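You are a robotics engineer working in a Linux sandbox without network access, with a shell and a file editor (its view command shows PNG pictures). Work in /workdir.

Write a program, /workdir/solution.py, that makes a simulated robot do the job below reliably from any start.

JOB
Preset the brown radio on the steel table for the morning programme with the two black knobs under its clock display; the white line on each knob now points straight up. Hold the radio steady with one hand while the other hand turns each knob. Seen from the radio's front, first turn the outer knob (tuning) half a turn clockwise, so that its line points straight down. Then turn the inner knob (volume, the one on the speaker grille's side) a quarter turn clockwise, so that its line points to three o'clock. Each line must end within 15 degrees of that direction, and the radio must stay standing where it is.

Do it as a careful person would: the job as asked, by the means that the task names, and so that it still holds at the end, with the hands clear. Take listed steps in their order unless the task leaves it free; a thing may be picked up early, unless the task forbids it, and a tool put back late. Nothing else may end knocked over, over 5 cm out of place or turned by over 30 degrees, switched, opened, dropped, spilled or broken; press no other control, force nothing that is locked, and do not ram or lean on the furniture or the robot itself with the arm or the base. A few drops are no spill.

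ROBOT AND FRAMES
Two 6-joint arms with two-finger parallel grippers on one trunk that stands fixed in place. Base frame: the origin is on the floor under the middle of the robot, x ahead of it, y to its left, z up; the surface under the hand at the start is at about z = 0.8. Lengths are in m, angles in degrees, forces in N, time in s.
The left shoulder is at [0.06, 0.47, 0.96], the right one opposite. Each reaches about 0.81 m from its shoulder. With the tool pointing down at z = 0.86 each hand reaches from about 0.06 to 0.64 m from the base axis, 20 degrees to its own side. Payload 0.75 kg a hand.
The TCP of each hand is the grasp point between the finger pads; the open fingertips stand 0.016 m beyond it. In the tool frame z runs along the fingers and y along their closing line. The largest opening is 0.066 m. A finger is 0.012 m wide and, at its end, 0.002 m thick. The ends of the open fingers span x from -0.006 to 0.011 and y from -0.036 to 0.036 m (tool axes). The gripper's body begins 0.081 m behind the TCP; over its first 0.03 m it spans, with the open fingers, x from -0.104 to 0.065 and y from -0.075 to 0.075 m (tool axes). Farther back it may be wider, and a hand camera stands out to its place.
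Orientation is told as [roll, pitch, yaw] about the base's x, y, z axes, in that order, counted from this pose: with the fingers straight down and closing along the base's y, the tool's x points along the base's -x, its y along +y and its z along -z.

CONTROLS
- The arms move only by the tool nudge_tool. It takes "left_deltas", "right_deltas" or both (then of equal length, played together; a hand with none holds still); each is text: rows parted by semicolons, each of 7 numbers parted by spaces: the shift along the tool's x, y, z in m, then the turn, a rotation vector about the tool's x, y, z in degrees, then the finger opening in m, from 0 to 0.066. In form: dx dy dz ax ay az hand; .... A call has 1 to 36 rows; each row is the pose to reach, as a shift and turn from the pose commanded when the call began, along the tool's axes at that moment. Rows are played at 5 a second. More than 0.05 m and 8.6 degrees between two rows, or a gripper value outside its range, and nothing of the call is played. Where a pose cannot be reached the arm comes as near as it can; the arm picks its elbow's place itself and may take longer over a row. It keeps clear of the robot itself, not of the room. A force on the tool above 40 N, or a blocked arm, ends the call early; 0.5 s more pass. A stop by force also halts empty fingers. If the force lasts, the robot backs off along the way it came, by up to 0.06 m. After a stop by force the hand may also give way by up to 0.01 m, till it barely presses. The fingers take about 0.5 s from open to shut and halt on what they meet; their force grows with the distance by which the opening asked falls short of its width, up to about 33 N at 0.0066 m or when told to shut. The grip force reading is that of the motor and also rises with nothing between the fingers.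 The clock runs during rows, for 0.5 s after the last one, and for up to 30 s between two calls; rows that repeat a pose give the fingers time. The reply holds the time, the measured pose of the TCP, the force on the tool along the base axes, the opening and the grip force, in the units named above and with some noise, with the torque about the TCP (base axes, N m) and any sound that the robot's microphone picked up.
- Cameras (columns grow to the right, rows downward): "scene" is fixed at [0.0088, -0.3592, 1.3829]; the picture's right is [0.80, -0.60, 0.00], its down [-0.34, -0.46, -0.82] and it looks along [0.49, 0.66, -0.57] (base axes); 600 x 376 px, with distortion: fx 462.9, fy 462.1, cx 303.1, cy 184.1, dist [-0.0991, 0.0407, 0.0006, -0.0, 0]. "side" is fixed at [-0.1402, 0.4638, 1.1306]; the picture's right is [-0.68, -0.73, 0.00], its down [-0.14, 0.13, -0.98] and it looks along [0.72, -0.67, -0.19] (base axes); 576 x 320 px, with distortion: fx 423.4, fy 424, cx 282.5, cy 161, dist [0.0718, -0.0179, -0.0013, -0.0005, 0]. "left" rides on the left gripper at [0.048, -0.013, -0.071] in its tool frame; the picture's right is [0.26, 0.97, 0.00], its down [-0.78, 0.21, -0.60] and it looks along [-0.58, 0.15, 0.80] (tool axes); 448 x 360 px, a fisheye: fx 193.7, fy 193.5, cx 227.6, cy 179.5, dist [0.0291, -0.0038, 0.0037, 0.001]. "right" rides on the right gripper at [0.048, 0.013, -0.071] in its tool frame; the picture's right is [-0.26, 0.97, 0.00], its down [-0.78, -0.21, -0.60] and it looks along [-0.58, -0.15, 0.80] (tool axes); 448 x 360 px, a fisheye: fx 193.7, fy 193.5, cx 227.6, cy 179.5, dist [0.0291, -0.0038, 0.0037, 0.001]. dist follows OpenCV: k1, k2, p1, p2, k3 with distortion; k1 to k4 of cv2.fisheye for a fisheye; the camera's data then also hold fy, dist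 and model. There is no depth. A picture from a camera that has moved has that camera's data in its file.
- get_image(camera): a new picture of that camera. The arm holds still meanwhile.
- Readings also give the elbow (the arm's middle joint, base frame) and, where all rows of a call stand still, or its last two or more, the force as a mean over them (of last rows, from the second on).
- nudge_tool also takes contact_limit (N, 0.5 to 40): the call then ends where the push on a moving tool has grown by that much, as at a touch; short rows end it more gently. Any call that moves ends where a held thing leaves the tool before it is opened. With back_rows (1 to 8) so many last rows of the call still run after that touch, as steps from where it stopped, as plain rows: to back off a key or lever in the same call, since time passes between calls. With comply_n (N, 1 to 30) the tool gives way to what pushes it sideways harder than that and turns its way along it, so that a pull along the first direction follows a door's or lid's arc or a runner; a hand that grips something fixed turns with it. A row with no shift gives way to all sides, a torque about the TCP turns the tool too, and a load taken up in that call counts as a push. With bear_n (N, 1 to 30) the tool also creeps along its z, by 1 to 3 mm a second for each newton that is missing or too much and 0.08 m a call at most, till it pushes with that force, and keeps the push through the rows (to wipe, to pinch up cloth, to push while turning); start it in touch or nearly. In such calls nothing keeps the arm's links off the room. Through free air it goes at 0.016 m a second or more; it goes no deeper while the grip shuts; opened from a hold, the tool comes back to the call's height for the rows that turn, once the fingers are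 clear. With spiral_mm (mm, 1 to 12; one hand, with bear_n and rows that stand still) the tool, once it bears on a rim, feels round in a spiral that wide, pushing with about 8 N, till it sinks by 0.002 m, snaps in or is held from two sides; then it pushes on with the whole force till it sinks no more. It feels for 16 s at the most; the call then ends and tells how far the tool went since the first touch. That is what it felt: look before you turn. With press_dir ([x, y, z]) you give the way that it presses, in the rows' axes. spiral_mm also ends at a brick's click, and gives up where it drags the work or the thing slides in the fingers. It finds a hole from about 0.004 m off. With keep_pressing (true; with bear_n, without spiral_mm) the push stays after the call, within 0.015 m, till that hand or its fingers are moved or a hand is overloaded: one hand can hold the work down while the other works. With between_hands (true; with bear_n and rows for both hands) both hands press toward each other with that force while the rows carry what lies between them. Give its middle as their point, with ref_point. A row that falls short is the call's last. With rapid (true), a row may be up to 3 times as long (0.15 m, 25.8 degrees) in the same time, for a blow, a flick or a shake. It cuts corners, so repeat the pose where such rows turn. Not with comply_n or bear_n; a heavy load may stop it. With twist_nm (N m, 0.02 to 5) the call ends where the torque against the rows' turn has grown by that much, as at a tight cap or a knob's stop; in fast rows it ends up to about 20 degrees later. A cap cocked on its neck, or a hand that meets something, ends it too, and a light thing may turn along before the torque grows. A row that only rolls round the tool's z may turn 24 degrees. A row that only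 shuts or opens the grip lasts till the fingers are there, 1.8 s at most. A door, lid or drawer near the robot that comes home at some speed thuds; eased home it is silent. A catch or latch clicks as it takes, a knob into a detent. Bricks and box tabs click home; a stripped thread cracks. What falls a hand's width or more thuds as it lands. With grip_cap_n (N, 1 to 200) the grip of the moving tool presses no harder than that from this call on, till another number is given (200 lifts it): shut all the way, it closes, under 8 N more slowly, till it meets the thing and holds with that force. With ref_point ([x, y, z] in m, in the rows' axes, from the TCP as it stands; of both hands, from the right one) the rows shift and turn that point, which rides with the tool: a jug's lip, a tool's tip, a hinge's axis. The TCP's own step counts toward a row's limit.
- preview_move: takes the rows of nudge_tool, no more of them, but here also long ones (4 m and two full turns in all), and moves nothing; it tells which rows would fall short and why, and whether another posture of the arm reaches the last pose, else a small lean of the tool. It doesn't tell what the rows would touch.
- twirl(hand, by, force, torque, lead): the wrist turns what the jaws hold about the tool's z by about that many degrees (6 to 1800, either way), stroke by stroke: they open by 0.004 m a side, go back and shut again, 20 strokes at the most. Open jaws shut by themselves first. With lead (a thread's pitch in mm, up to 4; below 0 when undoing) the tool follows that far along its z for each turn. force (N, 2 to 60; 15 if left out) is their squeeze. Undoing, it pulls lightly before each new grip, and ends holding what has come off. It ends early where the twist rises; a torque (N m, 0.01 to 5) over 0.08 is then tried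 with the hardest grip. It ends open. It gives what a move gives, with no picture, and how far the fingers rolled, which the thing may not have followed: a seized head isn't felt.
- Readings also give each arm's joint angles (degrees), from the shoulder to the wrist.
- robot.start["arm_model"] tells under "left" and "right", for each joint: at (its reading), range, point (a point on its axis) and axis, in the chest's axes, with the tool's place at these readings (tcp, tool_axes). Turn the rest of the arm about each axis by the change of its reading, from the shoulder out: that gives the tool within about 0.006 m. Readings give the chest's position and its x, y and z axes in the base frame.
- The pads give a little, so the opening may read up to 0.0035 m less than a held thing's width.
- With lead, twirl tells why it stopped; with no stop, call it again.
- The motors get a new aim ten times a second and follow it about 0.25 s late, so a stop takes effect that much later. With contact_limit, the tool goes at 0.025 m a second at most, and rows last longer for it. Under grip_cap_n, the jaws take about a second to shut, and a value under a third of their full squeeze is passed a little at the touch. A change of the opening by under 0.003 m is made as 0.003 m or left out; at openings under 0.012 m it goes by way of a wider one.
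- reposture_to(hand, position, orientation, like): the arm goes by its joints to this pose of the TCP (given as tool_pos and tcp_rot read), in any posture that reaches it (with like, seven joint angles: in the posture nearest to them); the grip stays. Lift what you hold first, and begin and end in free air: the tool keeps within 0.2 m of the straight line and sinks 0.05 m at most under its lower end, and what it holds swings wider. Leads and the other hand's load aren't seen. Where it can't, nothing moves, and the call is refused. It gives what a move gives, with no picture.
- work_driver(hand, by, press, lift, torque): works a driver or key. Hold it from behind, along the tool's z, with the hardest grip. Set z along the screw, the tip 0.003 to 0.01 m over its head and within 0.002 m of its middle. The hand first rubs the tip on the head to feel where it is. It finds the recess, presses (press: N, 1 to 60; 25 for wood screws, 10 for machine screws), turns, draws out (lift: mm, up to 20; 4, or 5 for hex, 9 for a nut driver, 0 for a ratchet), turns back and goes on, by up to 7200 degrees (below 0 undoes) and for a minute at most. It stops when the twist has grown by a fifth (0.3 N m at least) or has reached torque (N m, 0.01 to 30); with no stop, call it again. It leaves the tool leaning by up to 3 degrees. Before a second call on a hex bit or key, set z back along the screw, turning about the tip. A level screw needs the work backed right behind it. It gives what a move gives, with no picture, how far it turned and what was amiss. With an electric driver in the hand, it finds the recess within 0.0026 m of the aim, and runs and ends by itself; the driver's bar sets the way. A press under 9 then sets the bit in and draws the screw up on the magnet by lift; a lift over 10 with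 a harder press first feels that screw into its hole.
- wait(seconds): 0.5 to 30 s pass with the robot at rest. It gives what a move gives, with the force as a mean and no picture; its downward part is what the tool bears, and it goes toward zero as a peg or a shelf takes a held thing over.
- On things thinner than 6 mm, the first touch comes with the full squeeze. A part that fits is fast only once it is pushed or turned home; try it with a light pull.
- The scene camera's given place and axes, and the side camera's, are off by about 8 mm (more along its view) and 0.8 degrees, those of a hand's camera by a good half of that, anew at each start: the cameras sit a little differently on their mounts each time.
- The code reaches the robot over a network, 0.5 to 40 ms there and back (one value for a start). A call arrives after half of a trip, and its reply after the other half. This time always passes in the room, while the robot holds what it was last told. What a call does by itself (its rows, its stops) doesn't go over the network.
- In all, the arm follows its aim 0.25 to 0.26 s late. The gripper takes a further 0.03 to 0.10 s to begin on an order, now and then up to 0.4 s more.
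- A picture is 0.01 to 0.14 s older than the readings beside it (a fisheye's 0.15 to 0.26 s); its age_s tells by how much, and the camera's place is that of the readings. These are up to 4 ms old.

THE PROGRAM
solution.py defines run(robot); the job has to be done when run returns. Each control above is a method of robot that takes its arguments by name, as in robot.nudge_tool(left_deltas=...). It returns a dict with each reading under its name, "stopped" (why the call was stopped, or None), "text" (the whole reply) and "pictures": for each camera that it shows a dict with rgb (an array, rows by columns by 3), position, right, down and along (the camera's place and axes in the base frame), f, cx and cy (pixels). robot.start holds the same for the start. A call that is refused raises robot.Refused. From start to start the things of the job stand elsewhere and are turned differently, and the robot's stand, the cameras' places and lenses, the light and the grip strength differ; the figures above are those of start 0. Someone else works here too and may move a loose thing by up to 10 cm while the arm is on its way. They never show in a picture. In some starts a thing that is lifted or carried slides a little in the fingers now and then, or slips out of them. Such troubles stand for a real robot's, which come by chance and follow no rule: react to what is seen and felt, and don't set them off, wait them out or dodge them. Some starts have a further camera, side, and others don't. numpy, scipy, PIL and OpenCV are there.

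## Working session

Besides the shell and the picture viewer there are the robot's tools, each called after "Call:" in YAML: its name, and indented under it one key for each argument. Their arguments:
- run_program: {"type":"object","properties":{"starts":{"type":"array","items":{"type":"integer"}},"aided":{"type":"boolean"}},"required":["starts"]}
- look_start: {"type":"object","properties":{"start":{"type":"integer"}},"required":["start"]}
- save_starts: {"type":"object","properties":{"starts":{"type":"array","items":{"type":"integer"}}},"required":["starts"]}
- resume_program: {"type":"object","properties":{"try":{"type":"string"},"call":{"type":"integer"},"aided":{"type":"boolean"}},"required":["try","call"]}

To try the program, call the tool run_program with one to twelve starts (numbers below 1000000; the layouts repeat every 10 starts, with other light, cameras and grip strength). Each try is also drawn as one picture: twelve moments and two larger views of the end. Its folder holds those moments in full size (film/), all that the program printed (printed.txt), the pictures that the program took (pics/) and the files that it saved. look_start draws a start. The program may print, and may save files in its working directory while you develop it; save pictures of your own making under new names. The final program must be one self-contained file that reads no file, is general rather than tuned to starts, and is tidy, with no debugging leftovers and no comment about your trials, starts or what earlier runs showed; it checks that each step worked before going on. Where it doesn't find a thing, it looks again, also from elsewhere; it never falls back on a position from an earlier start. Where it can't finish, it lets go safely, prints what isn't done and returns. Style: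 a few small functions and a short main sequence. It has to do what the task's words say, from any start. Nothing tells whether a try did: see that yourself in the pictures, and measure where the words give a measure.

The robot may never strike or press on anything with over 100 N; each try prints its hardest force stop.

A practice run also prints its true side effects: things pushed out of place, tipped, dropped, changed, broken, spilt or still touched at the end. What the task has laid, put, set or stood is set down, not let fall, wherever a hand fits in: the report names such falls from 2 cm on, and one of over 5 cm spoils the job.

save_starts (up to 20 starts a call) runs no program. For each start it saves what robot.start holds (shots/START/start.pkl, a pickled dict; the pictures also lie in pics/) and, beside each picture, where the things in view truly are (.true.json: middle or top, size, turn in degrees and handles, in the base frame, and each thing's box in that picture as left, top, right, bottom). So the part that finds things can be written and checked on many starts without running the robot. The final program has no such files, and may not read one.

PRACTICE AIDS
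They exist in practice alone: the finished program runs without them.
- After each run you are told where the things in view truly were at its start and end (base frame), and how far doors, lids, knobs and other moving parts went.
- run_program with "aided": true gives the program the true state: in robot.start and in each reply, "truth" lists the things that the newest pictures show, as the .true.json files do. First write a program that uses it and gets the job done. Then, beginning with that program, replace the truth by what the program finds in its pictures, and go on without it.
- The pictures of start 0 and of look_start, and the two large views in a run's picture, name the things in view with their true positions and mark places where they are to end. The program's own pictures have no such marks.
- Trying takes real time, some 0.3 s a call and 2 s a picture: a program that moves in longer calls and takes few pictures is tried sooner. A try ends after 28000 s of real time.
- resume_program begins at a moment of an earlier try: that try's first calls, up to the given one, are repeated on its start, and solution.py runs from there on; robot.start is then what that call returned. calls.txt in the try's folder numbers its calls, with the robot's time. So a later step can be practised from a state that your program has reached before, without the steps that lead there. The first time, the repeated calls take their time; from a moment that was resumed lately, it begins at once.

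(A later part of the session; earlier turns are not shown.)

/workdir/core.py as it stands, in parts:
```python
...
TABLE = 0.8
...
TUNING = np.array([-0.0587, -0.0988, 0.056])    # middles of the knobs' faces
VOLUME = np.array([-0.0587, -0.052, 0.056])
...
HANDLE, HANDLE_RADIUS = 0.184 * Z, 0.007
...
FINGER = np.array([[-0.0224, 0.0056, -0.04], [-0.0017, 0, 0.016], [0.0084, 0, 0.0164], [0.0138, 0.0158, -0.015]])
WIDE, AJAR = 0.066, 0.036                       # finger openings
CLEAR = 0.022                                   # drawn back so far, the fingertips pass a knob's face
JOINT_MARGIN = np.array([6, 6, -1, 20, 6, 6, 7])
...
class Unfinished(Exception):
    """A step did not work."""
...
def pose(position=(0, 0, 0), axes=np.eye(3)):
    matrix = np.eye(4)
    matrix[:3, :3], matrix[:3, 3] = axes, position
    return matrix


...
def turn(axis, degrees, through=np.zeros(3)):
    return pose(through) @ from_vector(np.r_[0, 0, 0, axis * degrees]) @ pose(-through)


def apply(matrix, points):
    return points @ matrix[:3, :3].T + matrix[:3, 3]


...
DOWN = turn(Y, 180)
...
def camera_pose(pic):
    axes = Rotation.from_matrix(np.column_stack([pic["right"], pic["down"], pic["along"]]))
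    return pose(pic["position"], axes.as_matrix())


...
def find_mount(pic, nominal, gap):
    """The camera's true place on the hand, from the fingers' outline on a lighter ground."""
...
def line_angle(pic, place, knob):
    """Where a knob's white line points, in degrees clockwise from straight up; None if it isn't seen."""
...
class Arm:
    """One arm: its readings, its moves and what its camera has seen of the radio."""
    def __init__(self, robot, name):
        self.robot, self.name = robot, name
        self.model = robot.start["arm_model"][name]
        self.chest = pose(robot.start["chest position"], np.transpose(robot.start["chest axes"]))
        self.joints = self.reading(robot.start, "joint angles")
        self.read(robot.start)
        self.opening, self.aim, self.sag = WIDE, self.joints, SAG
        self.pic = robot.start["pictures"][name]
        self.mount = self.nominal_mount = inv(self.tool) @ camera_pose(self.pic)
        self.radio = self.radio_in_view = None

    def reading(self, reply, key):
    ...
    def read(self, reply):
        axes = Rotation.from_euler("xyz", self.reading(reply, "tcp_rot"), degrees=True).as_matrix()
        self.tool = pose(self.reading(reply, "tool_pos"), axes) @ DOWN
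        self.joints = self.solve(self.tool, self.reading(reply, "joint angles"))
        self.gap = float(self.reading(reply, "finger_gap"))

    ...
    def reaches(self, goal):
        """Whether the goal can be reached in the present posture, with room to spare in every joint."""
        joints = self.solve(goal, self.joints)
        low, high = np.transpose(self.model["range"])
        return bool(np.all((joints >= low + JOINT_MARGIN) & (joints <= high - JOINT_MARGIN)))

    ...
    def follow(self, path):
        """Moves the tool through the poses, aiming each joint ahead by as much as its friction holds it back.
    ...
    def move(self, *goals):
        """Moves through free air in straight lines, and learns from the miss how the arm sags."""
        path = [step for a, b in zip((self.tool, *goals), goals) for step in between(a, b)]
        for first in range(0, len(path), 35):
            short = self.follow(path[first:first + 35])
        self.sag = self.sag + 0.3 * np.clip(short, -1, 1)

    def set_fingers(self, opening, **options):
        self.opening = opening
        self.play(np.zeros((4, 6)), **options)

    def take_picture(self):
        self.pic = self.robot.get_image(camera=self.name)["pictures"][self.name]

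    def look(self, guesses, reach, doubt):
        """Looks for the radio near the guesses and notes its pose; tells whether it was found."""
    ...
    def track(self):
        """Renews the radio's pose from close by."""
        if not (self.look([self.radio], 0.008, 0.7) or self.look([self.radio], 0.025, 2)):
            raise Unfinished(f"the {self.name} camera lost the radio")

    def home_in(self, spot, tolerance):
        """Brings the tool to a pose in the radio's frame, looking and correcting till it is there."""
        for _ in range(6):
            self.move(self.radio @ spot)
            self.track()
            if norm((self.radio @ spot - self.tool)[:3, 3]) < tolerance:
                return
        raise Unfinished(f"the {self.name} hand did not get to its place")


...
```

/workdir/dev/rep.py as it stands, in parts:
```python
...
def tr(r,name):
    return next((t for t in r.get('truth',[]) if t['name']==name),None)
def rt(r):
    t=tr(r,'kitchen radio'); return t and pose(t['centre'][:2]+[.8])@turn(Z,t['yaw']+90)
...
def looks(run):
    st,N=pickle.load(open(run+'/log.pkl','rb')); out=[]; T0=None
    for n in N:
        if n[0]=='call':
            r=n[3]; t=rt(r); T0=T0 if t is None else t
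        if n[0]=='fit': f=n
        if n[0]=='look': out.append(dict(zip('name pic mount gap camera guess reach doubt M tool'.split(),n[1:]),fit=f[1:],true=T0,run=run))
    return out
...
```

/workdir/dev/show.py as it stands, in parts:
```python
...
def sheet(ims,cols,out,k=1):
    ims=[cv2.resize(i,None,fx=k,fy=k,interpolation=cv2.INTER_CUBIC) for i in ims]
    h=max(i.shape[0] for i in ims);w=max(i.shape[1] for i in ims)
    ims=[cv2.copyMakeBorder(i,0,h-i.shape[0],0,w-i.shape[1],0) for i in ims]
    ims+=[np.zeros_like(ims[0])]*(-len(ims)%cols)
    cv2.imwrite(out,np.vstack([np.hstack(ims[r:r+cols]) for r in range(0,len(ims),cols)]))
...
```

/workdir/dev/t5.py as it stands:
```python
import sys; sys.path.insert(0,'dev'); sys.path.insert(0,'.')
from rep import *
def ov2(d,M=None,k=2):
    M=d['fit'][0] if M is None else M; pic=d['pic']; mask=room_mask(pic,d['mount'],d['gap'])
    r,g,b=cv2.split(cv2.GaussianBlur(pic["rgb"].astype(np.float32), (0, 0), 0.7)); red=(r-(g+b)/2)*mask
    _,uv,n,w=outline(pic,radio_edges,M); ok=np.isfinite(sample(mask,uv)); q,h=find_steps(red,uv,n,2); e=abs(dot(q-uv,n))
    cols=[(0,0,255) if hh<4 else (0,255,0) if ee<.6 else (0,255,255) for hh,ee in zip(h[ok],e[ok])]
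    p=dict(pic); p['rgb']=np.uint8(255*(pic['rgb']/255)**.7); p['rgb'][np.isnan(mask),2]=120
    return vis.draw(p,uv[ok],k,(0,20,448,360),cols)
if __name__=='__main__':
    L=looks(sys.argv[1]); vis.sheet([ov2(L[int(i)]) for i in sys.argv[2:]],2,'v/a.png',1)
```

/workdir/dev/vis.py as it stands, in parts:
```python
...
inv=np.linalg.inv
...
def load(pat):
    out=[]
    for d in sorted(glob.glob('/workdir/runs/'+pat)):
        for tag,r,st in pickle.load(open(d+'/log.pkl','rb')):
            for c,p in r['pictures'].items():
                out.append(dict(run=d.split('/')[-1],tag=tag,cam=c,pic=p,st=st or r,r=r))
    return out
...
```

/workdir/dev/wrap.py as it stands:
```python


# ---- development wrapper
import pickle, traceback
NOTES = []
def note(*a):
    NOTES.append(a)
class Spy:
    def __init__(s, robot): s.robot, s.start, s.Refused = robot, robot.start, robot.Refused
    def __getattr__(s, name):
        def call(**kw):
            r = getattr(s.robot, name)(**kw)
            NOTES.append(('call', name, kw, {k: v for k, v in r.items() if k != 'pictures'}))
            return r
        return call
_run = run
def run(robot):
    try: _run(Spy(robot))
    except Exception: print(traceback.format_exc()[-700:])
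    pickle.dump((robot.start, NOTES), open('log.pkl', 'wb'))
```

```bash
cd /workdir && cp core.py dev/core_v2.py && python3 - <<'EOF'
s=open('core.py').read()
def rep(a,b):
    global s
    assert s.count(a)==1,(s.count(a),a)
    s=s.replace(a,b)
a=s.index('    def home_in(')
s=s[:a]+'''    def home_in(self, spot, tolerance, looking=True):
        """Brings the tool to a pose in the radio's frame, correcting till it is there."""
        for leniency in np.linspace(1, 2, 6):
            self.move(self.radio @ spot)
            if looking:
                self.track()
            if norm((self.radio @ spot - self.tool)[:3, 3]) < tolerance * leniency:
                return
        raise Unfinished(f"the {self.name} hand did not get to its place")


# ---------------------------------------------------------------- the job

SETTINGS = {"tuning": (TUNING, 180), "volume": (VOLUME, 90)}    # in this order; degrees clockwise
FACING = turn(Y, -53) @ DOWN    # fingers slanting down and forward, the camera looking level
HANDLE_GRIP = pose(HANDLE + 0.04 * Y) @ turn(Y, -25) @ turn(X, -25) @ turn(Z, -90) @ DOWN @ pose(-0.004 * Z)
BEFORE_KNOBS = pose((TUNING + VOLUME) / 2 + [-0.085, -0.01, 0.035]) @ FACING


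def knob_grip(knob, roll, back=0.0):
    """The tool's pose with the fingertips on a knob's flanks, rolled about its axis and drawn back along it."""
    return pose(knob + (0.003 - back) * X) @ turn(X, roll) @ FACING @ pose([-0.0015, 0, -0.0115])


def calibrate(arm, side):
    """Finds the camera's place on the hand from views on different grounds, till two of them agree."""
    arm.opening, mounts = WIDE, [arm.mount]
    for pitch in (-85, -20, -65, 0):
        arm.move(pose([0.30, 0.19 * side, 1.12]) @ turn(Z, -20 * side) @ turn(Y, pitch) @ DOWN)
        arm.take_picture()
        arm.mount = find_mount(arm.pic, arm.nominal_mount, arm.gap)
        note('mount', arm.name, arm.pic, arm.mount, mounts[0])
        if any(norm((arm.mount - other)[:3, 3]) < 0.0015 for other in mounts):
            return
        mounts.append(arm.mount)
    raise Unfinished(f"the {arm.name} camera does not see its fingers clearly")


def survey(arm):
    """Finds the radio anywhere on the table, from one viewpoint after another."""
    guesses = [pose([x, y, TABLE]) @ turn(Z, yaw)
               for x in np.arange(0.41, 0.7, 0.09) for y in np.arange(-0.15, 0.25, 0.09) for yaw in (-14, 0, 14)]
    for place, yaw in (([0.25, -0.10, 0.98], 0), ([0.24, -0.05, 1.02], 15), ([0.22, -0.17, 1.04], 0)):
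        arm.move(pose(place) @ turn(Z, yaw) @ FACING)
        if arm.look(guesses, 0.05, 6) and arm.look([arm.radio], 0.025, 2):
            return
    raise Unfinished("the radio was not found")


def check_unmoved(arm):
    before = arm.radio
    if not arm.look([before], 0.025, 2) or norm(apply(arm.radio - before, HANDLE)) > 0.012:
        raise Unfinished("the radio is no longer where it was seen")


def check_hold(arm):
    arm.read(arm.robot.wait(seconds=0.5))
    if not 0.006 < arm.gap < 0.016:
        raise Unfinished("the handle is not between the fingers")


def hold_radio(arm, watcher):
    """Takes the handle, coming from the front, while the other hand's camera watches that the radio stays put."""
    arm.opening = HANDLE_OPENING
    arm.move(watcher.radio @ pose([-0.14, 0.05, 0.05]) @ HANDLE_GRIP)
    if not arm.look([watcher.radio], 0.05, 4):
        raise Unfinished(f"the {arm.name} camera does not see the radio")
    for offset in ([-0.13, 0.04, 0.02], [-0.08, 0.03, 0.035], [-0.035, 0.015, 0.035]):
        check_unmoved(watcher)
        arm.home_in(pose(offset) @ HANDLE_GRIP, 0.005)
    for back in (0.03, 0):
        check_unmoved(watcher)
        arm.home_in(HANDLE_GRIP @ pose(-back * Z), 0.002, looking=False)
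    arm.set_fingers(0)
    note('held', arm.gap)
    check_hold(arm)
    check_unmoved(watcher)


def plan_stroke(arm, knob, rest):
    """The first and last roll of the next stroke: within the arm's reach, and leaning away from the other knob."""
    rolls = [roll for roll in range(-35, 41, 5) if arm.reaches(arm.radio @ knob_grip(knob, roll))]
    if len(rolls) < 3:
        raise Unfinished("a knob is out of reach")
    half = rest / np.ceil(abs(rest) / min(rolls[-1] - rolls[0], 50)) / 2
    middle = np.clip(8 if knob is TUNING else -8, rolls[0] + abs(half), rolls[-1] - abs(half))
    note('range', rolls[0], rolls[-1], middle - half, middle + half)
    return middle - half, middle + half


def stroke(arm, knob, first, last):
    """Grips a knob at the first roll, turns it to the last one, lets go and draws back.

    The arm's error changes as it rolls, so the knob is sighted at both rolls and the difference is followed.
    """
    arm.home_in(knob_grip(knob, last, CLEAR), 0.005)
    knob_at_last = apply(arm.radio, knob)
    arm.home_in(knob_grip(knob, first, CLEAR), 0.003)
    drift = knob_at_last - apply(arm.radio, knob)
    arm.home_in(knob_grip(knob, first), 0.002)
    arm.set_fingers(0, grip_cap_n=20)
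    note('closed', arm.gap, drift)
    if not 0.02 < arm.gap < 0.03:
        raise Unfinished("the knob is not between the fingers")
    shares = np.linspace(0, 1, int(abs(last - first) / 3.5) + 2)[1:]
    axis, middle = arm.radio[:3, 0], apply(arm.radio, knob)
    arm.follow([pose(drift * share) @ turn(axis, (last - first) * share, middle) @ arm.tool for share in shares])
    arm.radio = pose(drift) @ arm.radio
    arm.set_fingers(KNOB_OPENING)
    arm.home_in(knob_grip(knob, last, CLEAR), 0.005)


def left_to_turn(arm, knob, target):
    """The degrees by which a knob's line falls short of its target; if it isn't seen, looks from farther back."""
    for back in (0.04, 0.06, 0.08, None):
        angle = line_angle(arm.pic, arm.radio_in_view, knob)
        note('angle', angle)
        if angle is not None:
            return target - angle
        if back:
            arm.home_in(knob_grip(knob, 10, back), 0.01)
    raise Unfinished("a knob's line cannot be seen")


def turn_knob(arm, holder, knob, target):
    """Turns a knob, stroke by stroke, till its line is seen to point the right way."""
    arm.opening = KNOB_OPENING
    arm.home_in(knob_grip(knob, 10, 0.04), 0.006)
    for _ in range(20):
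        rest = left_to_turn(arm, knob, target)
        if abs(rest) < 6:
            return
        check_hold(holder)
        stroke(arm, knob, *plan_stroke(arm, knob, rest))
    raise Unfinished("a knob does not follow the fingers")


def let_go(arm, opening):
    """Opens the fingers and draws the hand back."""
    try:
        arm.set_fingers(max(arm.opening, opening))
        arm.move(arm.tool @ pose(-0.09 * Z))
    except (Unfinished, arm.robot.Refused) as trouble:
        print(f"The {arm.name} hand may not be clear: {trouble}.")


def run(robot):
    left, right = Arm(robot, "left"), Arm(robot, "right")
    undone = list(SETTINGS)
    for _ in range(5):
        try:
            calibrate(left, 1)
            calibrate(right, -1)
            survey(right)
            hold_radio(left, right)
            right.home_in(BEFORE_KNOBS, 0.02)
            while undone:
                turn_knob(right, left, *SETTINGS[undone[0]])
                undone.pop(0)
            right.home_in(BEFORE_KNOBS, 0.02)
            undone = [name for name in SETTINGS if abs(left_to_turn(right, *SETTINGS[name])) > 10]
        except (Unfinished, robot.Refused) as trouble:
            print(f"Letting go: {trouble}.")
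        let_go(right, KNOB_OPENING)
        let_go(left, HANDLE_OPENING)
        if not undone:
            print("Both knobs are set.")
            return
    print(f"Not done: the {' knob and the '.join(undone)} knob.")
'''
rep('''WIDE, AJAR = 0.066, 0.036                       # finger openings
''','''WIDE, HANDLE_OPENING, KNOB_OPENING = 0.066, 0.042, 0.036
''')
rep('''        self.mount = self.nominal_mount = inv(self.tool) @ camera_pose(self.pic)
''','''        self.nominal_mount = inv(self.tool) @ camera_pose(self.pic)
        self.mount = find_mount(self.pic, self.nominal_mount, self.gap)
''')
open('core.py','w').write(s)
EOF
cat core.py dev/wrap.py > solution.py
cat > dev/sum.py <<'EOF'
"one summary per run"
import sys; sys.path.insert(0,'dev'); sys.path.insert(0,'.')
from rep import *
for run in sys.argv[1:]:
    st,N=pickle.load(open(run+'/log.pkl','rb')); L=looks(run); o=[]
    for h in('left','right'):
        f=np.array([d['fit'][1:] for d in L if d['name']==h and d['M'] is not None]).reshape(-1,2)
        o.append('%s n%d NO%d min %d/%.2f'%(h[0],len(f),sum(d['name']==h and d['M'] is None for d in L),*(f.min(0) if len(f) else (0,0))))
    mo=[norm((n[3]-n[4])[:3,3])*1e3 for n in N if n[0]=='mount']
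    print(run[5:],'|',*o,'| far r %.2f'%L[0]['fit'][2],'mounts',np.round(mo,1),'held',[n[1] for n in N if n[0]=='held'],'gaps',np.round([min([n[1] for n in N if n[0]=='closed']+[1])*1e3,max([n[1] for n in N if n[0]=='closed']+[0])*1e3],1),'drift %.0f'%max([norm(n[2])*1e3 for n in N if n[0]=='closed']+[0]))
    print('    angles',[None if n[1] is None else round(n[1]) for n in N if n[0]=='angle'],'strokes',sorted({(round(n[3]/5)*5,round(n[4]/5)*5) for n in N if n[0]=='range'}),[n[3]['stopped'] for n in N if n[0]=='call' and n[3]['stopped']],{l for n in N if n[0]=='call' for l in n[3]['text'].split('\n') if 'sound' in l.lower() and 'click' not in l})
EOF
```

```text
(no output)
```

Call:
run_program:
  starts: [30,31,32,33,34,35]
  aided: true

```text
start 30: the program ran to its end; ended at 144 s after 125 calls; force stops 0; side effects: none; picture: runs/008_start30/film.png
truly, at the start (base frame, m): kitchen radio middle [0.455, 0.066, 0.896], turned -92.0 degrees; kitchen radio tuning knob middle [0.4, -0.032, 0.856], turned to 0.0 degrees (shut 0.0, open 270.0); kitchen radio volume knob middle [0.402, 0.015, 0.856], turned to 0.0 degrees (shut 0.0, open 270.0); dehydrator dial middle [0.505, -0.27, 1.038], turned to -0.0 degrees (shut 0.0, open 100.0); fresh persimmon slice middle [0.335, -0.15, 0.806], turned 90.0 degrees; dried jujube middle [0.375, 0.25, 0.809], turned -140.0 degrees; dehydrator door middle [0.524, -0.132, 0.9], turned to 0.0 degrees (shut 0.0, open 100.0); fresh persimmon slice middle [0.335, -0.225, 0.806], turned 90.0 degrees; fresh persimmon slice middle [0.335, -0.075, 0.806], turned 90.0 degrees; dried jujube middle [0.379, 0.297, 0.808], turned -155.0 degrees; fresh persimmon slice middle [0.335, 0.0, 0.806], turned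 90.0 degrees; dried jujube middle [0.375, 0.35, 0.809], turned 180.0 degrees; tea brewer start key middle [0.525, 0.252, 0.827], slid to -0.0 (shut 0.0, open 0.003); kitchen tongs middle [0.3, 0.415, 0.815], turned 94.0 degrees; brewing jug lid middle [0.645, 0.28, 1.005], turned 90.0 degrees; earthen brewing jug middle [0.645, 0.256, 0.924], turned -90.0 degrees
truly, at the end (base frame, m): kitchen radio middle [0.459, 0.065, 0.896], turned -94.0 degrees; kitchen radio tuning knob middle [0.401, -0.03, 0.856], turned to 180.0 degrees (shut 0.0, open 270.0); kitchen radio volume knob middle [0.404, 0.016, 0.856], turned to 89.7 degrees (shut 0.0, open 270.0); fresh persimmon slice middle [0.335, 0.0, 0.806], turned 90.0 degrees; fresh persimmon slice middle [0.335, -0.075, 0.806], turned 90.0 degrees; fresh persimmon slice middle [0.335, -0.15, 0.806], turned 90.0 degrees; brewing jug lid middle [0.645, 0.28, 1.005], turned 90.0 degrees; fresh persimmon slice middle [0.335, -0.225, 0.806], turned 90.0 degrees; tea brewer start key middle [0.525, 0.252, 0.827], slid to -0.0 (shut 0.0, open 0.003); dried jujube middle [0.375, 0.25, 0.809], turned -140.0 degrees; earthen brewing jug middle [0.645, 0.256, 0.924], turned -90.0 degrees; dried jujube middle [0.379, 0.297, 0.808], turned -155.0 degrees; dehydrator door middle [0.524, -0.132, 0.9], turned to 0.0 degrees (shut 0.0, open 100.0); dried jujube middle [0.375, 0.35, 0.809], turned 180.0 degrees; herbal tea brewer middle [0.639, 0.28, 0.831], turned -90.0 degrees; kitchen tongs middle [0.3, 0.415, 0.815], turned 94.0 degrees
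truly, parts that move: kitchen radio tuning knob turns from 0 (shut) to 270 (open) degrees: 0 at the start, 0 to 180.4 on the way, 180 at the end; kitchen radio volume knob turns from 0 (shut) to 270 (open) degrees: 0 at the start, 0 to 89.7 on the way, 89.7 at the end; dehydrator dial turns from 0 (shut) to 100 (open) degrees: -0 at the start, -0 to -0 on the way, -0 at the end; dehydrator door turns from 0 (shut) to 100 (open) degrees: 0 at the start, 0 to 0 on the way, 0 at the end; tea brewer start key slides from 0 (shut) to 3 (open) mm: -0 at the start, -0 to -0 on the way, -0 at the end
Both knobs are set.

start 31: the program ran to its end; ended at 149 s after 125 calls; force stops 0; side effects: none; picture: runs/008_start31/film.png
truly, at the start (base frame, m): kitchen radio middle [0.477, 0.042, 0.896], turned -89.0 degrees; kitchen radio tuning knob middle [0.428, -0.058, 0.856], turned to 0.0 degrees (shut 0.0, open 270.0); kitchen radio volume knob middle [0.427, -0.011, 0.856], turned to 0.0 degrees (shut 0.0, open 270.0); fresh persimmon slice middle [0.385, 0.0, 0.806], turned 90.0 degrees; dehydrator dial middle [0.555, -0.27, 1.038], turned to -0.0 degrees (shut 0.0, open 100.0); fresh persimmon slice middle [0.385, -0.15, 0.806], turned 90.0 degrees; fresh persimmon slice middle [0.385, -0.225, 0.806], turned 90.0 degrees; dried jujube middle [0.425, 0.25, 0.809], turned -140.0 degrees; fresh persimmon slice middle [0.385, -0.075, 0.806], turned 90.0 degrees; dehydrator door middle [0.574, -0.132, 0.9], turned to 0.0 degrees (shut 0.0, open 100.0); dried jujube middle [0.429, 0.297, 0.808], turned -155.0 degrees; dried jujube middle [0.425, 0.35, 0.809], turned 180.0 degrees; tea brewer start key middle [0.575, 0.252, 0.827], slid to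 -0.0 (shut 0.0, open 0.003); kitchen tongs middle [0.35, 0.415, 0.815], turned 94.0 degrees; radish end middle [0.415, -0.45, 0.81], turned 90.0 degrees; brewing jug lid middle [0.695, 0.28, 1.005], turned 90.0 degrees
truly, at the end (base frame, m): kitchen radio middle [0.481, 0.043, 0.896], turned -90.0 degrees; kitchen radio tuning knob middle [0.429, -0.055, 0.856], turned to 180.0 degrees (shut 0.0, open 270.0); kitchen radio volume knob middle [0.429, -0.008, 0.856], turned to 89.9 degrees (shut 0.0, open 270.0); fresh persimmon slice middle [0.385, -0.075, 0.806], turned 90.0 degrees; fresh persimmon slice middle [0.385, 0.0, 0.806], turned 90.0 degrees; fresh persimmon slice middle [0.385, -0.15, 0.806], turned 90.0 degrees; fresh persimmon slice middle [0.385, -0.225, 0.806], turned 90.0 degrees; dried jujube middle [0.425, 0.25, 0.809], turned -140.0 degrees; tea brewer start key middle [0.575, 0.252, 0.827], slid to -0.0 (shut 0.0, open 0.003); brewing jug lid middle [0.695, 0.28, 1.005], turned 90.0 degrees; dried jujube middle [0.429, 0.297, 0.808], turned -155.0 degrees; dehydrator door middle [0.574, -0.132, 0.9], turned to 0.0 degrees (shut 0.0, open 100.0); earthen brewing jug middle [0.695, 0.256, 0.924], turned -90.0 degrees; dried jujube middle [0.425, 0.35, 0.809], turned 180.0 degrees; herbal tea brewer middle [0.689, 0.28, 0.831], turned -90.0 degrees; dehydrator dial middle [0.555, -0.27, 1.038], turned to -0.0 degrees (shut 0.0, open 100.0)
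truly, parts that move: kitchen radio tuning knob turns from 0 (shut) to 270 (open) degrees: 0 at the start, 0 to 180.1 on the way, 180 at the end; kitchen radio volume knob turns from 0 (shut) to 270 (open) degrees: 0 at the start, 0 to 89.9 on the way, 89.9 at the end; dehydrator dial turns from 0 (shut) to 100 (open) degrees: -0 at the start, -0 to -0 on the way, -0 at the end; dehydrator door turns from 0 (shut) to 100 (open) degrees: 0 at the start, 0 to 0 on the way, 0 at the end; tea brewer start key slides from 0 (shut) to 3 (open) mm: -0 at the start, -0 to -0 on the way, -0 at the end
Both knobs are set.

start 32: the program ran to its end; ended at 150 s after 129 calls; force stops 0; side effects: none; picture: runs/008_start32/film.png
truly, at the start (base frame, m): kitchen radio middle [0.532, -0.023, 0.896], turned -94.0 degrees; kitchen radio tuning knob middle [0.473, -0.117, 0.856], turned to 0.0 degrees (shut 0.0, open 270.0); kitchen radio volume knob middle [0.477, -0.071, 0.856], turned to 0.0 degrees (shut 0.0, open 270.0); fresh persimmon slice middle [0.435, -0.05, 0.806], turned 90.0 degrees; fresh persimmon slice middle [0.435, -0.2, 0.806], turned 90.0 degrees; fresh persimmon slice middle [0.435, -0.125, 0.806], turned 90.0 degrees; dehydrator dial middle [0.605, -0.32, 1.038], turned to -0.0 degrees (shut 0.0, open 100.0); fresh persimmon slice middle [0.435, -0.275, 0.806], turned 90.0 degrees; dried jujube middle [0.475, 0.2, 0.809], turned -140.0 degrees; dried jujube middle [0.479, 0.247, 0.808], turned -155.0 degrees; dehydrator door middle [0.624, -0.182, 0.9], turned to 0.0 degrees (shut 0.0, open 100.0); dried jujube middle [0.475, 0.3, 0.809], turned -180.0 degrees; kitchen tongs middle [0.4, 0.365, 0.815], turned 94.0 degrees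; tea brewer start key middle [0.625, 0.202, 0.827], slid to -0.0 (shut 0.0, open 0.003)
truly, at the end (base frame, m): kitchen radio middle [0.535, -0.024, 0.896], turned -96.0 degrees; kitchen radio tuning knob middle [0.473, -0.117, 0.856], turned to 180.0 degrees (shut 0.0, open 270.0); kitchen radio volume knob middle [0.478, -0.07, 0.856], turned to 89.8 degrees (shut 0.0, open 270.0); fresh persimmon slice middle [0.435, -0.125, 0.806], turned 90.0 degrees; fresh persimmon slice middle [0.435, -0.05, 0.806], turned 90.0 degrees; fresh persimmon slice middle [0.435, -0.2, 0.806], turned 90.0 degrees; fresh persimmon slice middle [0.435, -0.275, 0.806], turned 90.0 degrees; dried jujube middle [0.475, 0.2, 0.809], turned -140.0 degrees; tea brewer start key middle [0.625, 0.202, 0.827], slid to -0.0 (shut 0.0, open 0.003); brewing jug lid middle [0.745, 0.23, 1.005], turned 90.0 degrees; dehydrator door middle [0.624, -0.182, 0.9], turned to 0.0 degrees (shut 0.0, open 100.0); dried jujube middle [0.479, 0.247, 0.808], turned -155.0 degrees; earthen brewing jug middle [0.745, 0.206, 0.924], turned -90.0 degrees; dried jujube middle [0.475, 0.3, 0.809], turned -180.0 degrees; herbal tea brewer middle [0.738, 0.23, 0.831], turned -90.0 degrees; dehydrator dial middle [0.605, -0.32, 1.038], turned to -0.0 degrees (shut 0.0, open 100.0)
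truly, parts that move: kitchen radio tuning knob turns from 0 (shut) to 270 (open) degrees: 0 at the start, 0 to 180.3 on the way, 180 at the end; kitchen radio volume knob turns from 0 (shut) to 270 (open) degrees: 0 at the start, 0 to 93.3 on the way, 89.8 at the end; dehydrator dial turns from 0 (shut) to 100 (open) degrees: -0 at the start, -0 to -0 on the way, -0 at the end; dehydrator door turns from 0 (shut) to 100 (open) degrees: 0 at the start, 0 to 0 on the way, 0 at the end; tea brewer start key slides from 0 (shut) to 3 (open) mm: -0 at the start, -0 to -0 on the way, -0 at the end
Both knobs are set.

start 33: the program ran to its end; ended at 140 s after 113 calls; force stops 0; side effects: none; picture: runs/008_start33/film.png
truly, at the start (base frame, m): kitchen radio middle [0.569, 0.035, 0.896], turned -91.0 degrees; kitchen radio tuning knob middle [0.515, -0.063, 0.856], turned to 0.0 degrees (shut 0.0, open 270.0); kitchen radio volume knob middle [0.516, -0.016, 0.856], turned to 0.0 degrees (shut 0.0, open 270.0); fresh persimmon slice middle [0.435, -0.175, 0.806], turned 90.0 degrees; fresh persimmon slice middle [0.435, -0.1, 0.806], turned 90.0 degrees; fresh persimmon slice middle [0.435, 0.05, 0.806], turned 90.0 degrees; dehydrator dial middle [0.605, -0.22, 1.038], turned to -0.0 degrees (shut 0.0, open 100.0); fresh persimmon slice middle [0.435, -0.025, 0.806], turned 90.0 degrees; dehydrator door middle [0.624, -0.082, 0.9], turned to 0.0 degrees (shut 0.0, open 100.0); dried jujube middle [0.475, 0.3, 0.809], turned -140.0 degrees; radish end middle [0.465, -0.4, 0.81], turned 90.0 degrees; dried jujube middle [0.479, 0.347, 0.808], turned -155.0 degrees; radish end middle [0.465, -0.47, 0.81], turned 130.0 degrees; dried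 jujube middle [0.475, 0.4, 0.809], turned 180.0 degrees; tea brewer start key middle [0.625, 0.302, 0.827], slid to -0.0 (shut 0.0, open 0.003); kitchen tongs middle [0.4, 0.465, 0.815], turned 94.0 degrees
truly, at the end (base frame, m): kitchen radio middle [0.57, 0.034, 0.896], turned -91.0 degrees; kitchen radio tuning knob middle [0.516, -0.063, 0.856], turned to 180.0 degrees (shut 0.0, open 270.0); kitchen radio volume knob middle [0.517, -0.017, 0.856], turned to 90.1 degrees (shut 0.0, open 270.0); fresh persimmon slice middle [0.435, -0.025, 0.806], turned 90.0 degrees; fresh persimmon slice middle [0.435, -0.1, 0.806], turned 90.0 degrees; fresh persimmon slice middle [0.435, 0.05, 0.806], turned 90.0 degrees; fresh persimmon slice middle [0.435, -0.175, 0.806], turned 90.0 degrees; dehydrator door middle [0.624, -0.082, 0.9], turned to 0.0 degrees (shut 0.0, open 100.0); brewing jug lid middle [0.745, 0.33, 1.005], turned 90.0 degrees; tea brewer start key middle [0.625, 0.302, 0.827], slid to -0.0 (shut 0.0, open 0.003); dried jujube middle [0.475, 0.3, 0.809], turned -140.0 degrees; dehydrator dial middle [0.605, -0.22, 1.038], turned to -0.0 degrees (shut 0.0, open 100.0); earthen brewing jug middle [0.745, 0.306, 0.924], turned -90.0 degrees; dried jujube middle [0.479, 0.347, 0.808], turned -155.0 degrees; herbal tea brewer middle [0.739, 0.33, 0.831], turned -90.0 degrees; dried jujube middle [0.475, 0.4, 0.809], turned 180.0 degrees
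truly, parts that move: kitchen radio tuning knob turns from 0 (shut) to 270 (open) degrees: 0 at the start, 0 to 180 on the way, 180 at the end; kitchen radio volume knob turns from 0 (shut) to 270 (open) degrees: 0 at the start, 0 to 91.2 on the way, 90.1 at the end; dehydrator dial turns from 0 (shut) to 100 (open) degrees: -0 at the start, -0 to -0 on the way, -0 at the end; dehydrator door turns from 0 (shut) to 100 (open) degrees: 0 at the start, 0 to 0 on the way, 0 at the end; tea brewer start key slides from 0 (shut) to 3 (open) mm: -0 at the start, -0 to -0 on the way, -0 at the end
Both knobs are set.

start 34: the program ran to its end; ended at 170 s after 155 calls; force stops 0; side effects: none; picture: runs/008_start34/film.png
truly, at the start (base frame, m): kitchen radio middle [0.539, 0.094, 0.896], turned -97.0 degrees; kitchen radio tuning knob middle [0.476, 0.002, 0.856], turned to 0.0 degrees (shut 0.0, open 270.0); kitchen radio volume knob middle [0.482, 0.048, 0.856], turned to 0.0 degrees (shut 0.0, open 270.0); fresh persimmon slice middle [0.435, -0.1, 0.806], turned 90.0 degrees; fresh persimmon slice middle [0.435, -0.175, 0.806], turned 90.0 degrees; fresh persimmon slice middle [0.435, -0.025, 0.806], turned 90.0 degrees; fresh persimmon slice middle [0.435, 0.05, 0.806], turned 90.0 degrees; dehydrator dial middle [0.605, -0.22, 1.038], turned to -0.0 degrees (shut 0.0, open 100.0); dehydrator door middle [0.624, -0.082, 0.9], turned to 0.0 degrees (shut 0.0, open 100.0); radish end middle [0.465, -0.4, 0.81], turned 90.0 degrees; dried jujube middle [0.475, 0.3, 0.809], turned -140.0 degrees; dried jujube middle [0.479, 0.347, 0.808], turned -155.0 degrees; dried jujube middle [0.475, 0.4, 0.809], turned 180.0 degrees; radish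 end middle [0.465, -0.47, 0.81], turned 130.0 degrees; kitchen tongs middle [0.4, 0.465, 0.815], turned 94.0 degrees; tea brewer start key middle [0.625, 0.302, 0.827], slid to -0.0 (shut 0.0, open 0.003)
truly, at the end (base frame, m): kitchen radio middle [0.54, 0.091, 0.896], turned -98.0 degrees; kitchen radio tuning knob middle [0.476, 0.0, 0.856], turned to 180.0 degrees (shut 0.0, open 270.0); kitchen radio volume knob middle [0.482, 0.047, 0.856], turned to 90.1 degrees (shut 0.0, open 270.0); fresh persimmon slice middle [0.435, 0.05, 0.806], turned 90.0 degrees; fresh persimmon slice middle [0.435, -0.025, 0.806], turned 90.0 degrees; fresh persimmon slice middle [0.435, -0.1, 0.806], turned 90.0 degrees; fresh persimmon slice middle [0.435, -0.175, 0.806], turned 90.0 degrees; brewing jug lid middle [0.745, 0.33, 1.005], turned 90.0 degrees; dried jujube middle [0.475, 0.3, 0.809], turned -140.0 degrees; tea brewer start key middle [0.625, 0.302, 0.827], slid to -0.0 (shut 0.0, open 0.003); dehydrator door middle [0.624, -0.082, 0.9], turned to 0.0 degrees (shut 0.0, open 100.0); earthen brewing jug middle [0.745, 0.306, 0.924], turned -90.0 degrees; dried jujube middle [0.479, 0.347, 0.808], turned -155.0 degrees; dried jujube middle [0.475, 0.4, 0.809], turned 180.0 degrees; herbal tea brewer middle [0.739, 0.33, 0.831], turned -90.0 degrees; dehydrator dial middle [0.605, -0.22, 1.038], turned to -0.0 degrees (shut 0.0, open 100.0)
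truly, parts that move: kitchen radio tuning knob turns from 0 (shut) to 270 (open) degrees: 0 at the start, 0 to 180 on the way, 180 at the end; kitchen radio volume knob turns from 0 (shut) to 270 (open) degrees: 0 at the start, 0 to 91.4 on the way, 90.1 at the end; dehydrator dial turns from 0 (shut) to 100 (open) degrees: -0 at the start, -0 to -0 on the way, -0 at the end; dehydrator door turns from 0 (shut) to 100 (open) degrees: 0 at the start, 0 to 0 on the way, 0 at the end; tea brewer start key slides from 0 (shut) to 3 (open) mm: -0 at the start, -0 to -0 on the way, -0 at the end
Both knobs are set.

start 35: the program ran to its end; ended at 152 s after 129 calls; force stops 0; side effects: none; picture: runs/008_start35/film.png
truly, at the start (base frame, m): kitchen radio middle [0.505, 0.077, 0.896], turned -93.0 degrees; kitchen radio tuning knob middle [0.449, -0.02, 0.856], turned to 0.0 degrees (shut 0.0, open 270.0); kitchen radio volume knob middle [0.451, 0.027, 0.856], turned to 0.0 degrees (shut 0.0, open 270.0); dried jujube middle [0.425, 0.25, 0.809], turned -140.0 degrees; dried jujube middle [0.429, 0.297, 0.808], turned -155.0 degrees; fresh persimmon slice middle [0.385, -0.15, 0.806], turned 90.0 degrees; fresh persimmon slice middle [0.385, -0.075, 0.806], turned 90.0 degrees; dried jujube middle [0.425, 0.35, 0.809], turned -180.0 degrees; fresh persimmon slice middle [0.385, -0.225, 0.806], turned 90.0 degrees; fresh persimmon slice middle [0.385, 0.0, 0.806], turned 90.0 degrees; tea brewer start key middle [0.575, 0.252, 0.827], slid to -0.0 (shut 0.0, open 0.003); dehydrator dial middle [0.555, -0.27, 1.038], turned to -0.0 degrees (shut 0.0, open 100.0); dehydrator door middle [0.574, -0.132, 0.9], turned to 0.0 degrees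 (shut 0.0, open 100.0); kitchen tongs middle [0.35, 0.415, 0.815], turned 94.0 degrees; brewing jug lid middle [0.695, 0.28, 1.005], turned 90.0 degrees; earthen brewing jug middle [0.695, 0.256, 0.924], turned -90.0 degrees
truly, at the end (base frame, m): kitchen radio middle [0.51, 0.077, 0.896], turned -95.0 degrees; kitchen radio tuning knob middle [0.451, -0.017, 0.856], turned to 180.0 degrees (shut 0.0, open 270.0); kitchen radio volume knob middle [0.455, 0.029, 0.856], turned to 90.3 degrees (shut 0.0, open 270.0); fresh persimmon slice middle [0.385, 0.0, 0.806], turned 90.0 degrees; fresh persimmon slice middle [0.385, -0.075, 0.806], turned 90.0 degrees; fresh persimmon slice middle [0.385, -0.15, 0.806], turned 90.0 degrees; brewing jug lid middle [0.695, 0.28, 1.005], turned 90.0 degrees; dried jujube middle [0.425, 0.25, 0.809], turned -140.0 degrees; earthen brewing jug middle [0.695, 0.256, 0.924], turned -90.0 degrees; fresh persimmon slice middle [0.385, -0.225, 0.806], turned 90.0 degrees; dried jujube middle [0.429, 0.297, 0.808], turned -155.0 degrees; dehydrator door middle [0.574, -0.132, 0.9], turned to 0.0 degrees (shut 0.0, open 100.0); dried jujube middle [0.425, 0.35, 0.809], turned -180.0 degrees; herbal tea brewer middle [0.688, 0.28, 0.831], turned -90.0 degrees; kitchen tongs middle [0.35, 0.415, 0.815], turned 94.0 degrees; dehydrator dial middle [0.555, -0.27, 1.038], turned to -0.0 degrees (shut 0.0, open 100.0)
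truly, parts that move: kitchen radio tuning knob turns from 0 (shut) to 270 (open) degrees: 0 at the start, 0 to 180 on the way, 180 at the end; kitchen radio volume knob turns from 0 (shut) to 270 (open) degrees: 0 at the start, 0 to 90.5 on the way, 90.3 at the end; tea brewer start key slides from 0 (shut) to 3 (open) mm: -0 at the start, -0 to -0 on the way, -0 at the end; dehydrator dial turns from 0 (shut) to 100 (open) degrees: -0 at the start, -0 to -0 on the way, -0 at the end; dehydrator door turns from 0 (shut) to 100 (open) degrees: 0 at the start, 0 to 0 on the way, 0 at the end
Both knobs are set.
```

```bash
cd /workdir && python3 dev/sum.py runs/008_*; python3 - <<'EOF'
import pickle,numpy as np
# when does the radio shift?
for s in (30,35):
    st,N=pickle.load(open('/workdir/runs/008_start%d/log.pkl'%s,'rb')); prev=None; o=[]; ev=''
    for n in N:
        if n[0] in('closed','held'): o.append(n[0])
        if n[0]=='call':
            t=next((t for t in n[3].get('truth',[]) if t['name']=='kitchen radio'),None)
            if t:
                c=(t['centre'],t['yaw'],t['tilt'])
                if c!=prev: o.append('%.0fs %s'%(n[3]['time'],c))
                prev=c
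    print(o)
EOF
```

```text
008_start30 | l n4 NO0 min 42/0.55 r n44 NO0 min 59/0.44 | far r 0.60 mounts [0.3 1.1] held [0.0116] gaps [26.7 27.0] drift 4
    angles [1, 46, 91, 136, 180, 0, 46, 91, 178, 92] strokes [(-25, 20), (-15, 30)] [] set()
008_start31 | l n4 NO0 min 40/0.52 r n44 NO0 min 59/0.41 | far r 0.74 mounts [0.3 0.2] held [0.0115] gaps [26.6 26.9] drift 4
    angles [0, 46, 93, 135, 180, 0, 46, 90, 180, 91] strokes [(-30, 15), (-20, 25)] [] set()
008_start32 | l n4 NO0 min 40/0.53 r n46 NO0 min 62/0.44 | far r 0.83 mounts [0.4 0.3] held [0.0113] gaps [26.6 27.0] drift 5
    angles [0, 47, 91, 137, 180, 0, 46, 89, 180, 90] strokes [(-30, 15), (-20, 25)] [] set()
008_start33 | l n4 NO0 min 40/0.56 r n38 NO0 min 59/0.39 | far r 0.71 mounts [0.3 0.3] held [0.0113] gaps [26.2 27.0] drift 2
    angles [1, 47, 92, 136, 179, 0, 45, 91, 178, 90] strokes [(-25, 20), (-15, 30)] [] set()
008_start34 | l n4 NO0 min 38/0.56 r n57 NO0 min 61/0.51 | far r 0.74 mounts [0.4 0.1] held [0.0112] gaps [26.2 26.6] drift 11
    angles [1, 46, 89, 136, 180, 2, 29, 62, 91, 180, None, 89] strokes [(-15, 30), (5, 35)] [] set()
008_start35 | l n4 NO0 min 43/0.49 r n46 NO0 min 57/0.38 | far r 0.73 mounts [0.1 0.3] held [0.0118] gaps [26.4 26.4] drift 3
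    angles [1, 45, 92, 135, 180, 1, 45, 91, 179, 90] strokes [(-15, 30), (-10, 35)] [] set()
['5s ([0.455, 0.066, 0.896], -92.0, 0)', '30s ([0.458, 0.066, 0.897], -92.0, 2)', 'held', '36s ([0.458, 0.065, 0.897], -92.0, 2)', 'closed', '49s ([0.459, 0.066, 0.897], -92.0, 2)', 'closed', '66s ([0.459, 0.066, 0.897], -93.0, 2)', '72s ([0.46, 0.066, 0.897], -93.0, 2)', 'closed', '84s ([0.46, 0.066, 0.897], -93.0, 1)', 'closed', 'closed', '116s ([0.46, 0.065, 0.896], -94.0, 1)', 'closed', '142s ([0.459, 0.065, 0.896], -94.0, 0)']
['5s ([0.505, 0.077, 0.896], -93.0, 0)', '31s ([0.507, 0.076, 0.897], -93.0, 1)', 'held', '36s ([0.508, 0.076, 0.897], -93.0, 1)', '40s ([0.508, 0.076, 0.897], -93.0, 2)', '50s ([0.508, 0.077, 0.897], -93.0, 1)', 'closed', '53s ([0.509, 0.077, 0.897], -93.0, 1)', '66s ([0.509, 0.077, 0.896], -94.0, 1)', 'closed', '69s ([0.51, 0.077, 0.896], -94.0, 1)', 'closed', '102s ([0.511, 0.077, 0.896], -95.0, 0)', 'closed', 'closed', '133s ([0.51, 0.077, 0.896], -95.0, 0)', '136s ([0.511, 0.077, 0.896], -95.0, 0)', 'closed', '141s ([0.51, 0.077, 0.896], -95.0, 0)']
```

```bash
cd /workdir && cat > dev/held.py <<'EOF'
import sys; sys.path.insert(0,'dev'); sys.path.insert(0,'.')
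from rep import *
for run in sys.argv[1:]:
    st,N=pickle.load(open(run+'/log.pkl','rb')); H=[]; k=None; R=[]; tl=[]
    for n in N:
        if n[0]=='held' and k is None: k=len(H); kr=len(R)
        if n[0]=='look' and n[1]=='right' and n[9] is not None: R.append(apply(n[5]@n[9],HANDLE+.04*Y))
        if n[0]=='look' and n[1]=='left': ll=n
        if n[0]=='call':
            t=tr(n[3],'kitchen radio')
            if t: H.append(np.array(t['handles'][0])); tl.append(t['tilt']); T=rt(n[3])
    L=[d for d in looks(run) if d['name']=='left']
    print(run[5:],'true shift',(H[k+1]-H[0])*1e3 if H else '','before closing',(H[k-2]-H[0])*1e3 if H else '','seen',(R[kr]-R[kr-1])*1e3,'noise',np.std(R[2:kr],0)*1e3,'max tilt',max(tl+[0]),'left est',*[(apply(d['camera']@d['M'],HANDLE+.04*Y)-apply(L[-1]['camera']@L[-1]['M'],HANDLE+.04*Y))[[0,2]]*1e3 for d in L[-3:-1]])
EOF
python3 dev/held.py runs/008_*
```

```text
008_start30 true shift [ 5.0 -1.0  1.0] before closing [0.0 0.0 0.0] seen [ 5.3 -0.1  1.1] noise [0.5 0.2 0.2] max tilt 2 left est [-3.8  2.6] [-2.0  2.7]
008_start31 true shift [3.0 0.0 0.0] before closing [0.0 0.0 0.0] seen [ 2.3 -0.2  0.4] noise [0.4 0.1 0.2] max tilt 1 left est [ 0.6 -2.6] [-0.9  0.1]
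008_start32 true shift [2.0 0.0 0.0] before closing [0.0 0.0 0.0] seen [1.8 0.0 0.3] noise [0.1 0.1 0.1] max tilt 1 left est [-0.3 -4.0] [-1.3 -0.4]
008_start33 true shift [ 2.0 -1.0  0.0] before closing [0.0 0.0 0.0] seen [ 1.8 -0.5  0.5] noise [0.4 0.1 0.3] max tilt 1 left est [ 0.7 -2.9] [-0.2 -0.2]
008_start34 true shift [ 2.0 -1.0  0.0] before closing [0.0 0.0 0.0] seen [ 3.4  0.6 -0.2] noise [0.5 0.2 0.2] max tilt 1 left est [ 0.6 -4.6] [-0.0 -0.8]
008_start35 true shift [ 4.0 -1.0  1.0] before closing [0.0 0.0 0.0] seen [4.2 0.1 0.7] noise [0.1 0.1 0.2] max tilt 2 left est [-3.7  2.7] [-2.5  2.8]
```

```bash
cd /workdir && python3 - <<'EOF'
import sys; sys.path.insert(0,'dev'); sys.path.insert(0,'.')
from t5 import *
import glob
D=[]
for run in sorted(glob.glob('runs/008_*')):
    L=[d for d in looks(run) if d['name']=='right']; d=min(L,key=lambda d:d['fit'][2]); D.append(d)
    print(run,d['fit'][1:],(inv(d['camera']@d['M'])@d['tool'])[:3,3]*1e3)
vis.sheet([ov2(d) for d in D],3,'v/a.png',.66)
EOF
```

```text
runs/008_start30 (np.float64(75.08364884948541), np.float64(0.436532842148171)) [-63.9 -47.9  64.2]
runs/008_start31 (np.float64(59.660379549678375), np.float64(0.41145089344605773)) [-64.1 -49.1  59.9]
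runs/008_start32 (np.float64(64.40461514073948), np.float64(0.43812663361047266)) [-64.0 -48.7  61.0]
runs/008_start33 (np.float64(59.311938059263966), np.float64(0.3927942917832051)) [-63.6 -47.9  62.2]
runs/008_start34 (np.float64(62.33291822808052), np.float64(0.5109255592465617)) [-63.9 -96.5  64.5]
runs/008_start35 (np.float64(58.08526850295371), np.float64(0.3846706523374418)) [-64.5 -50.1  62.7]
```

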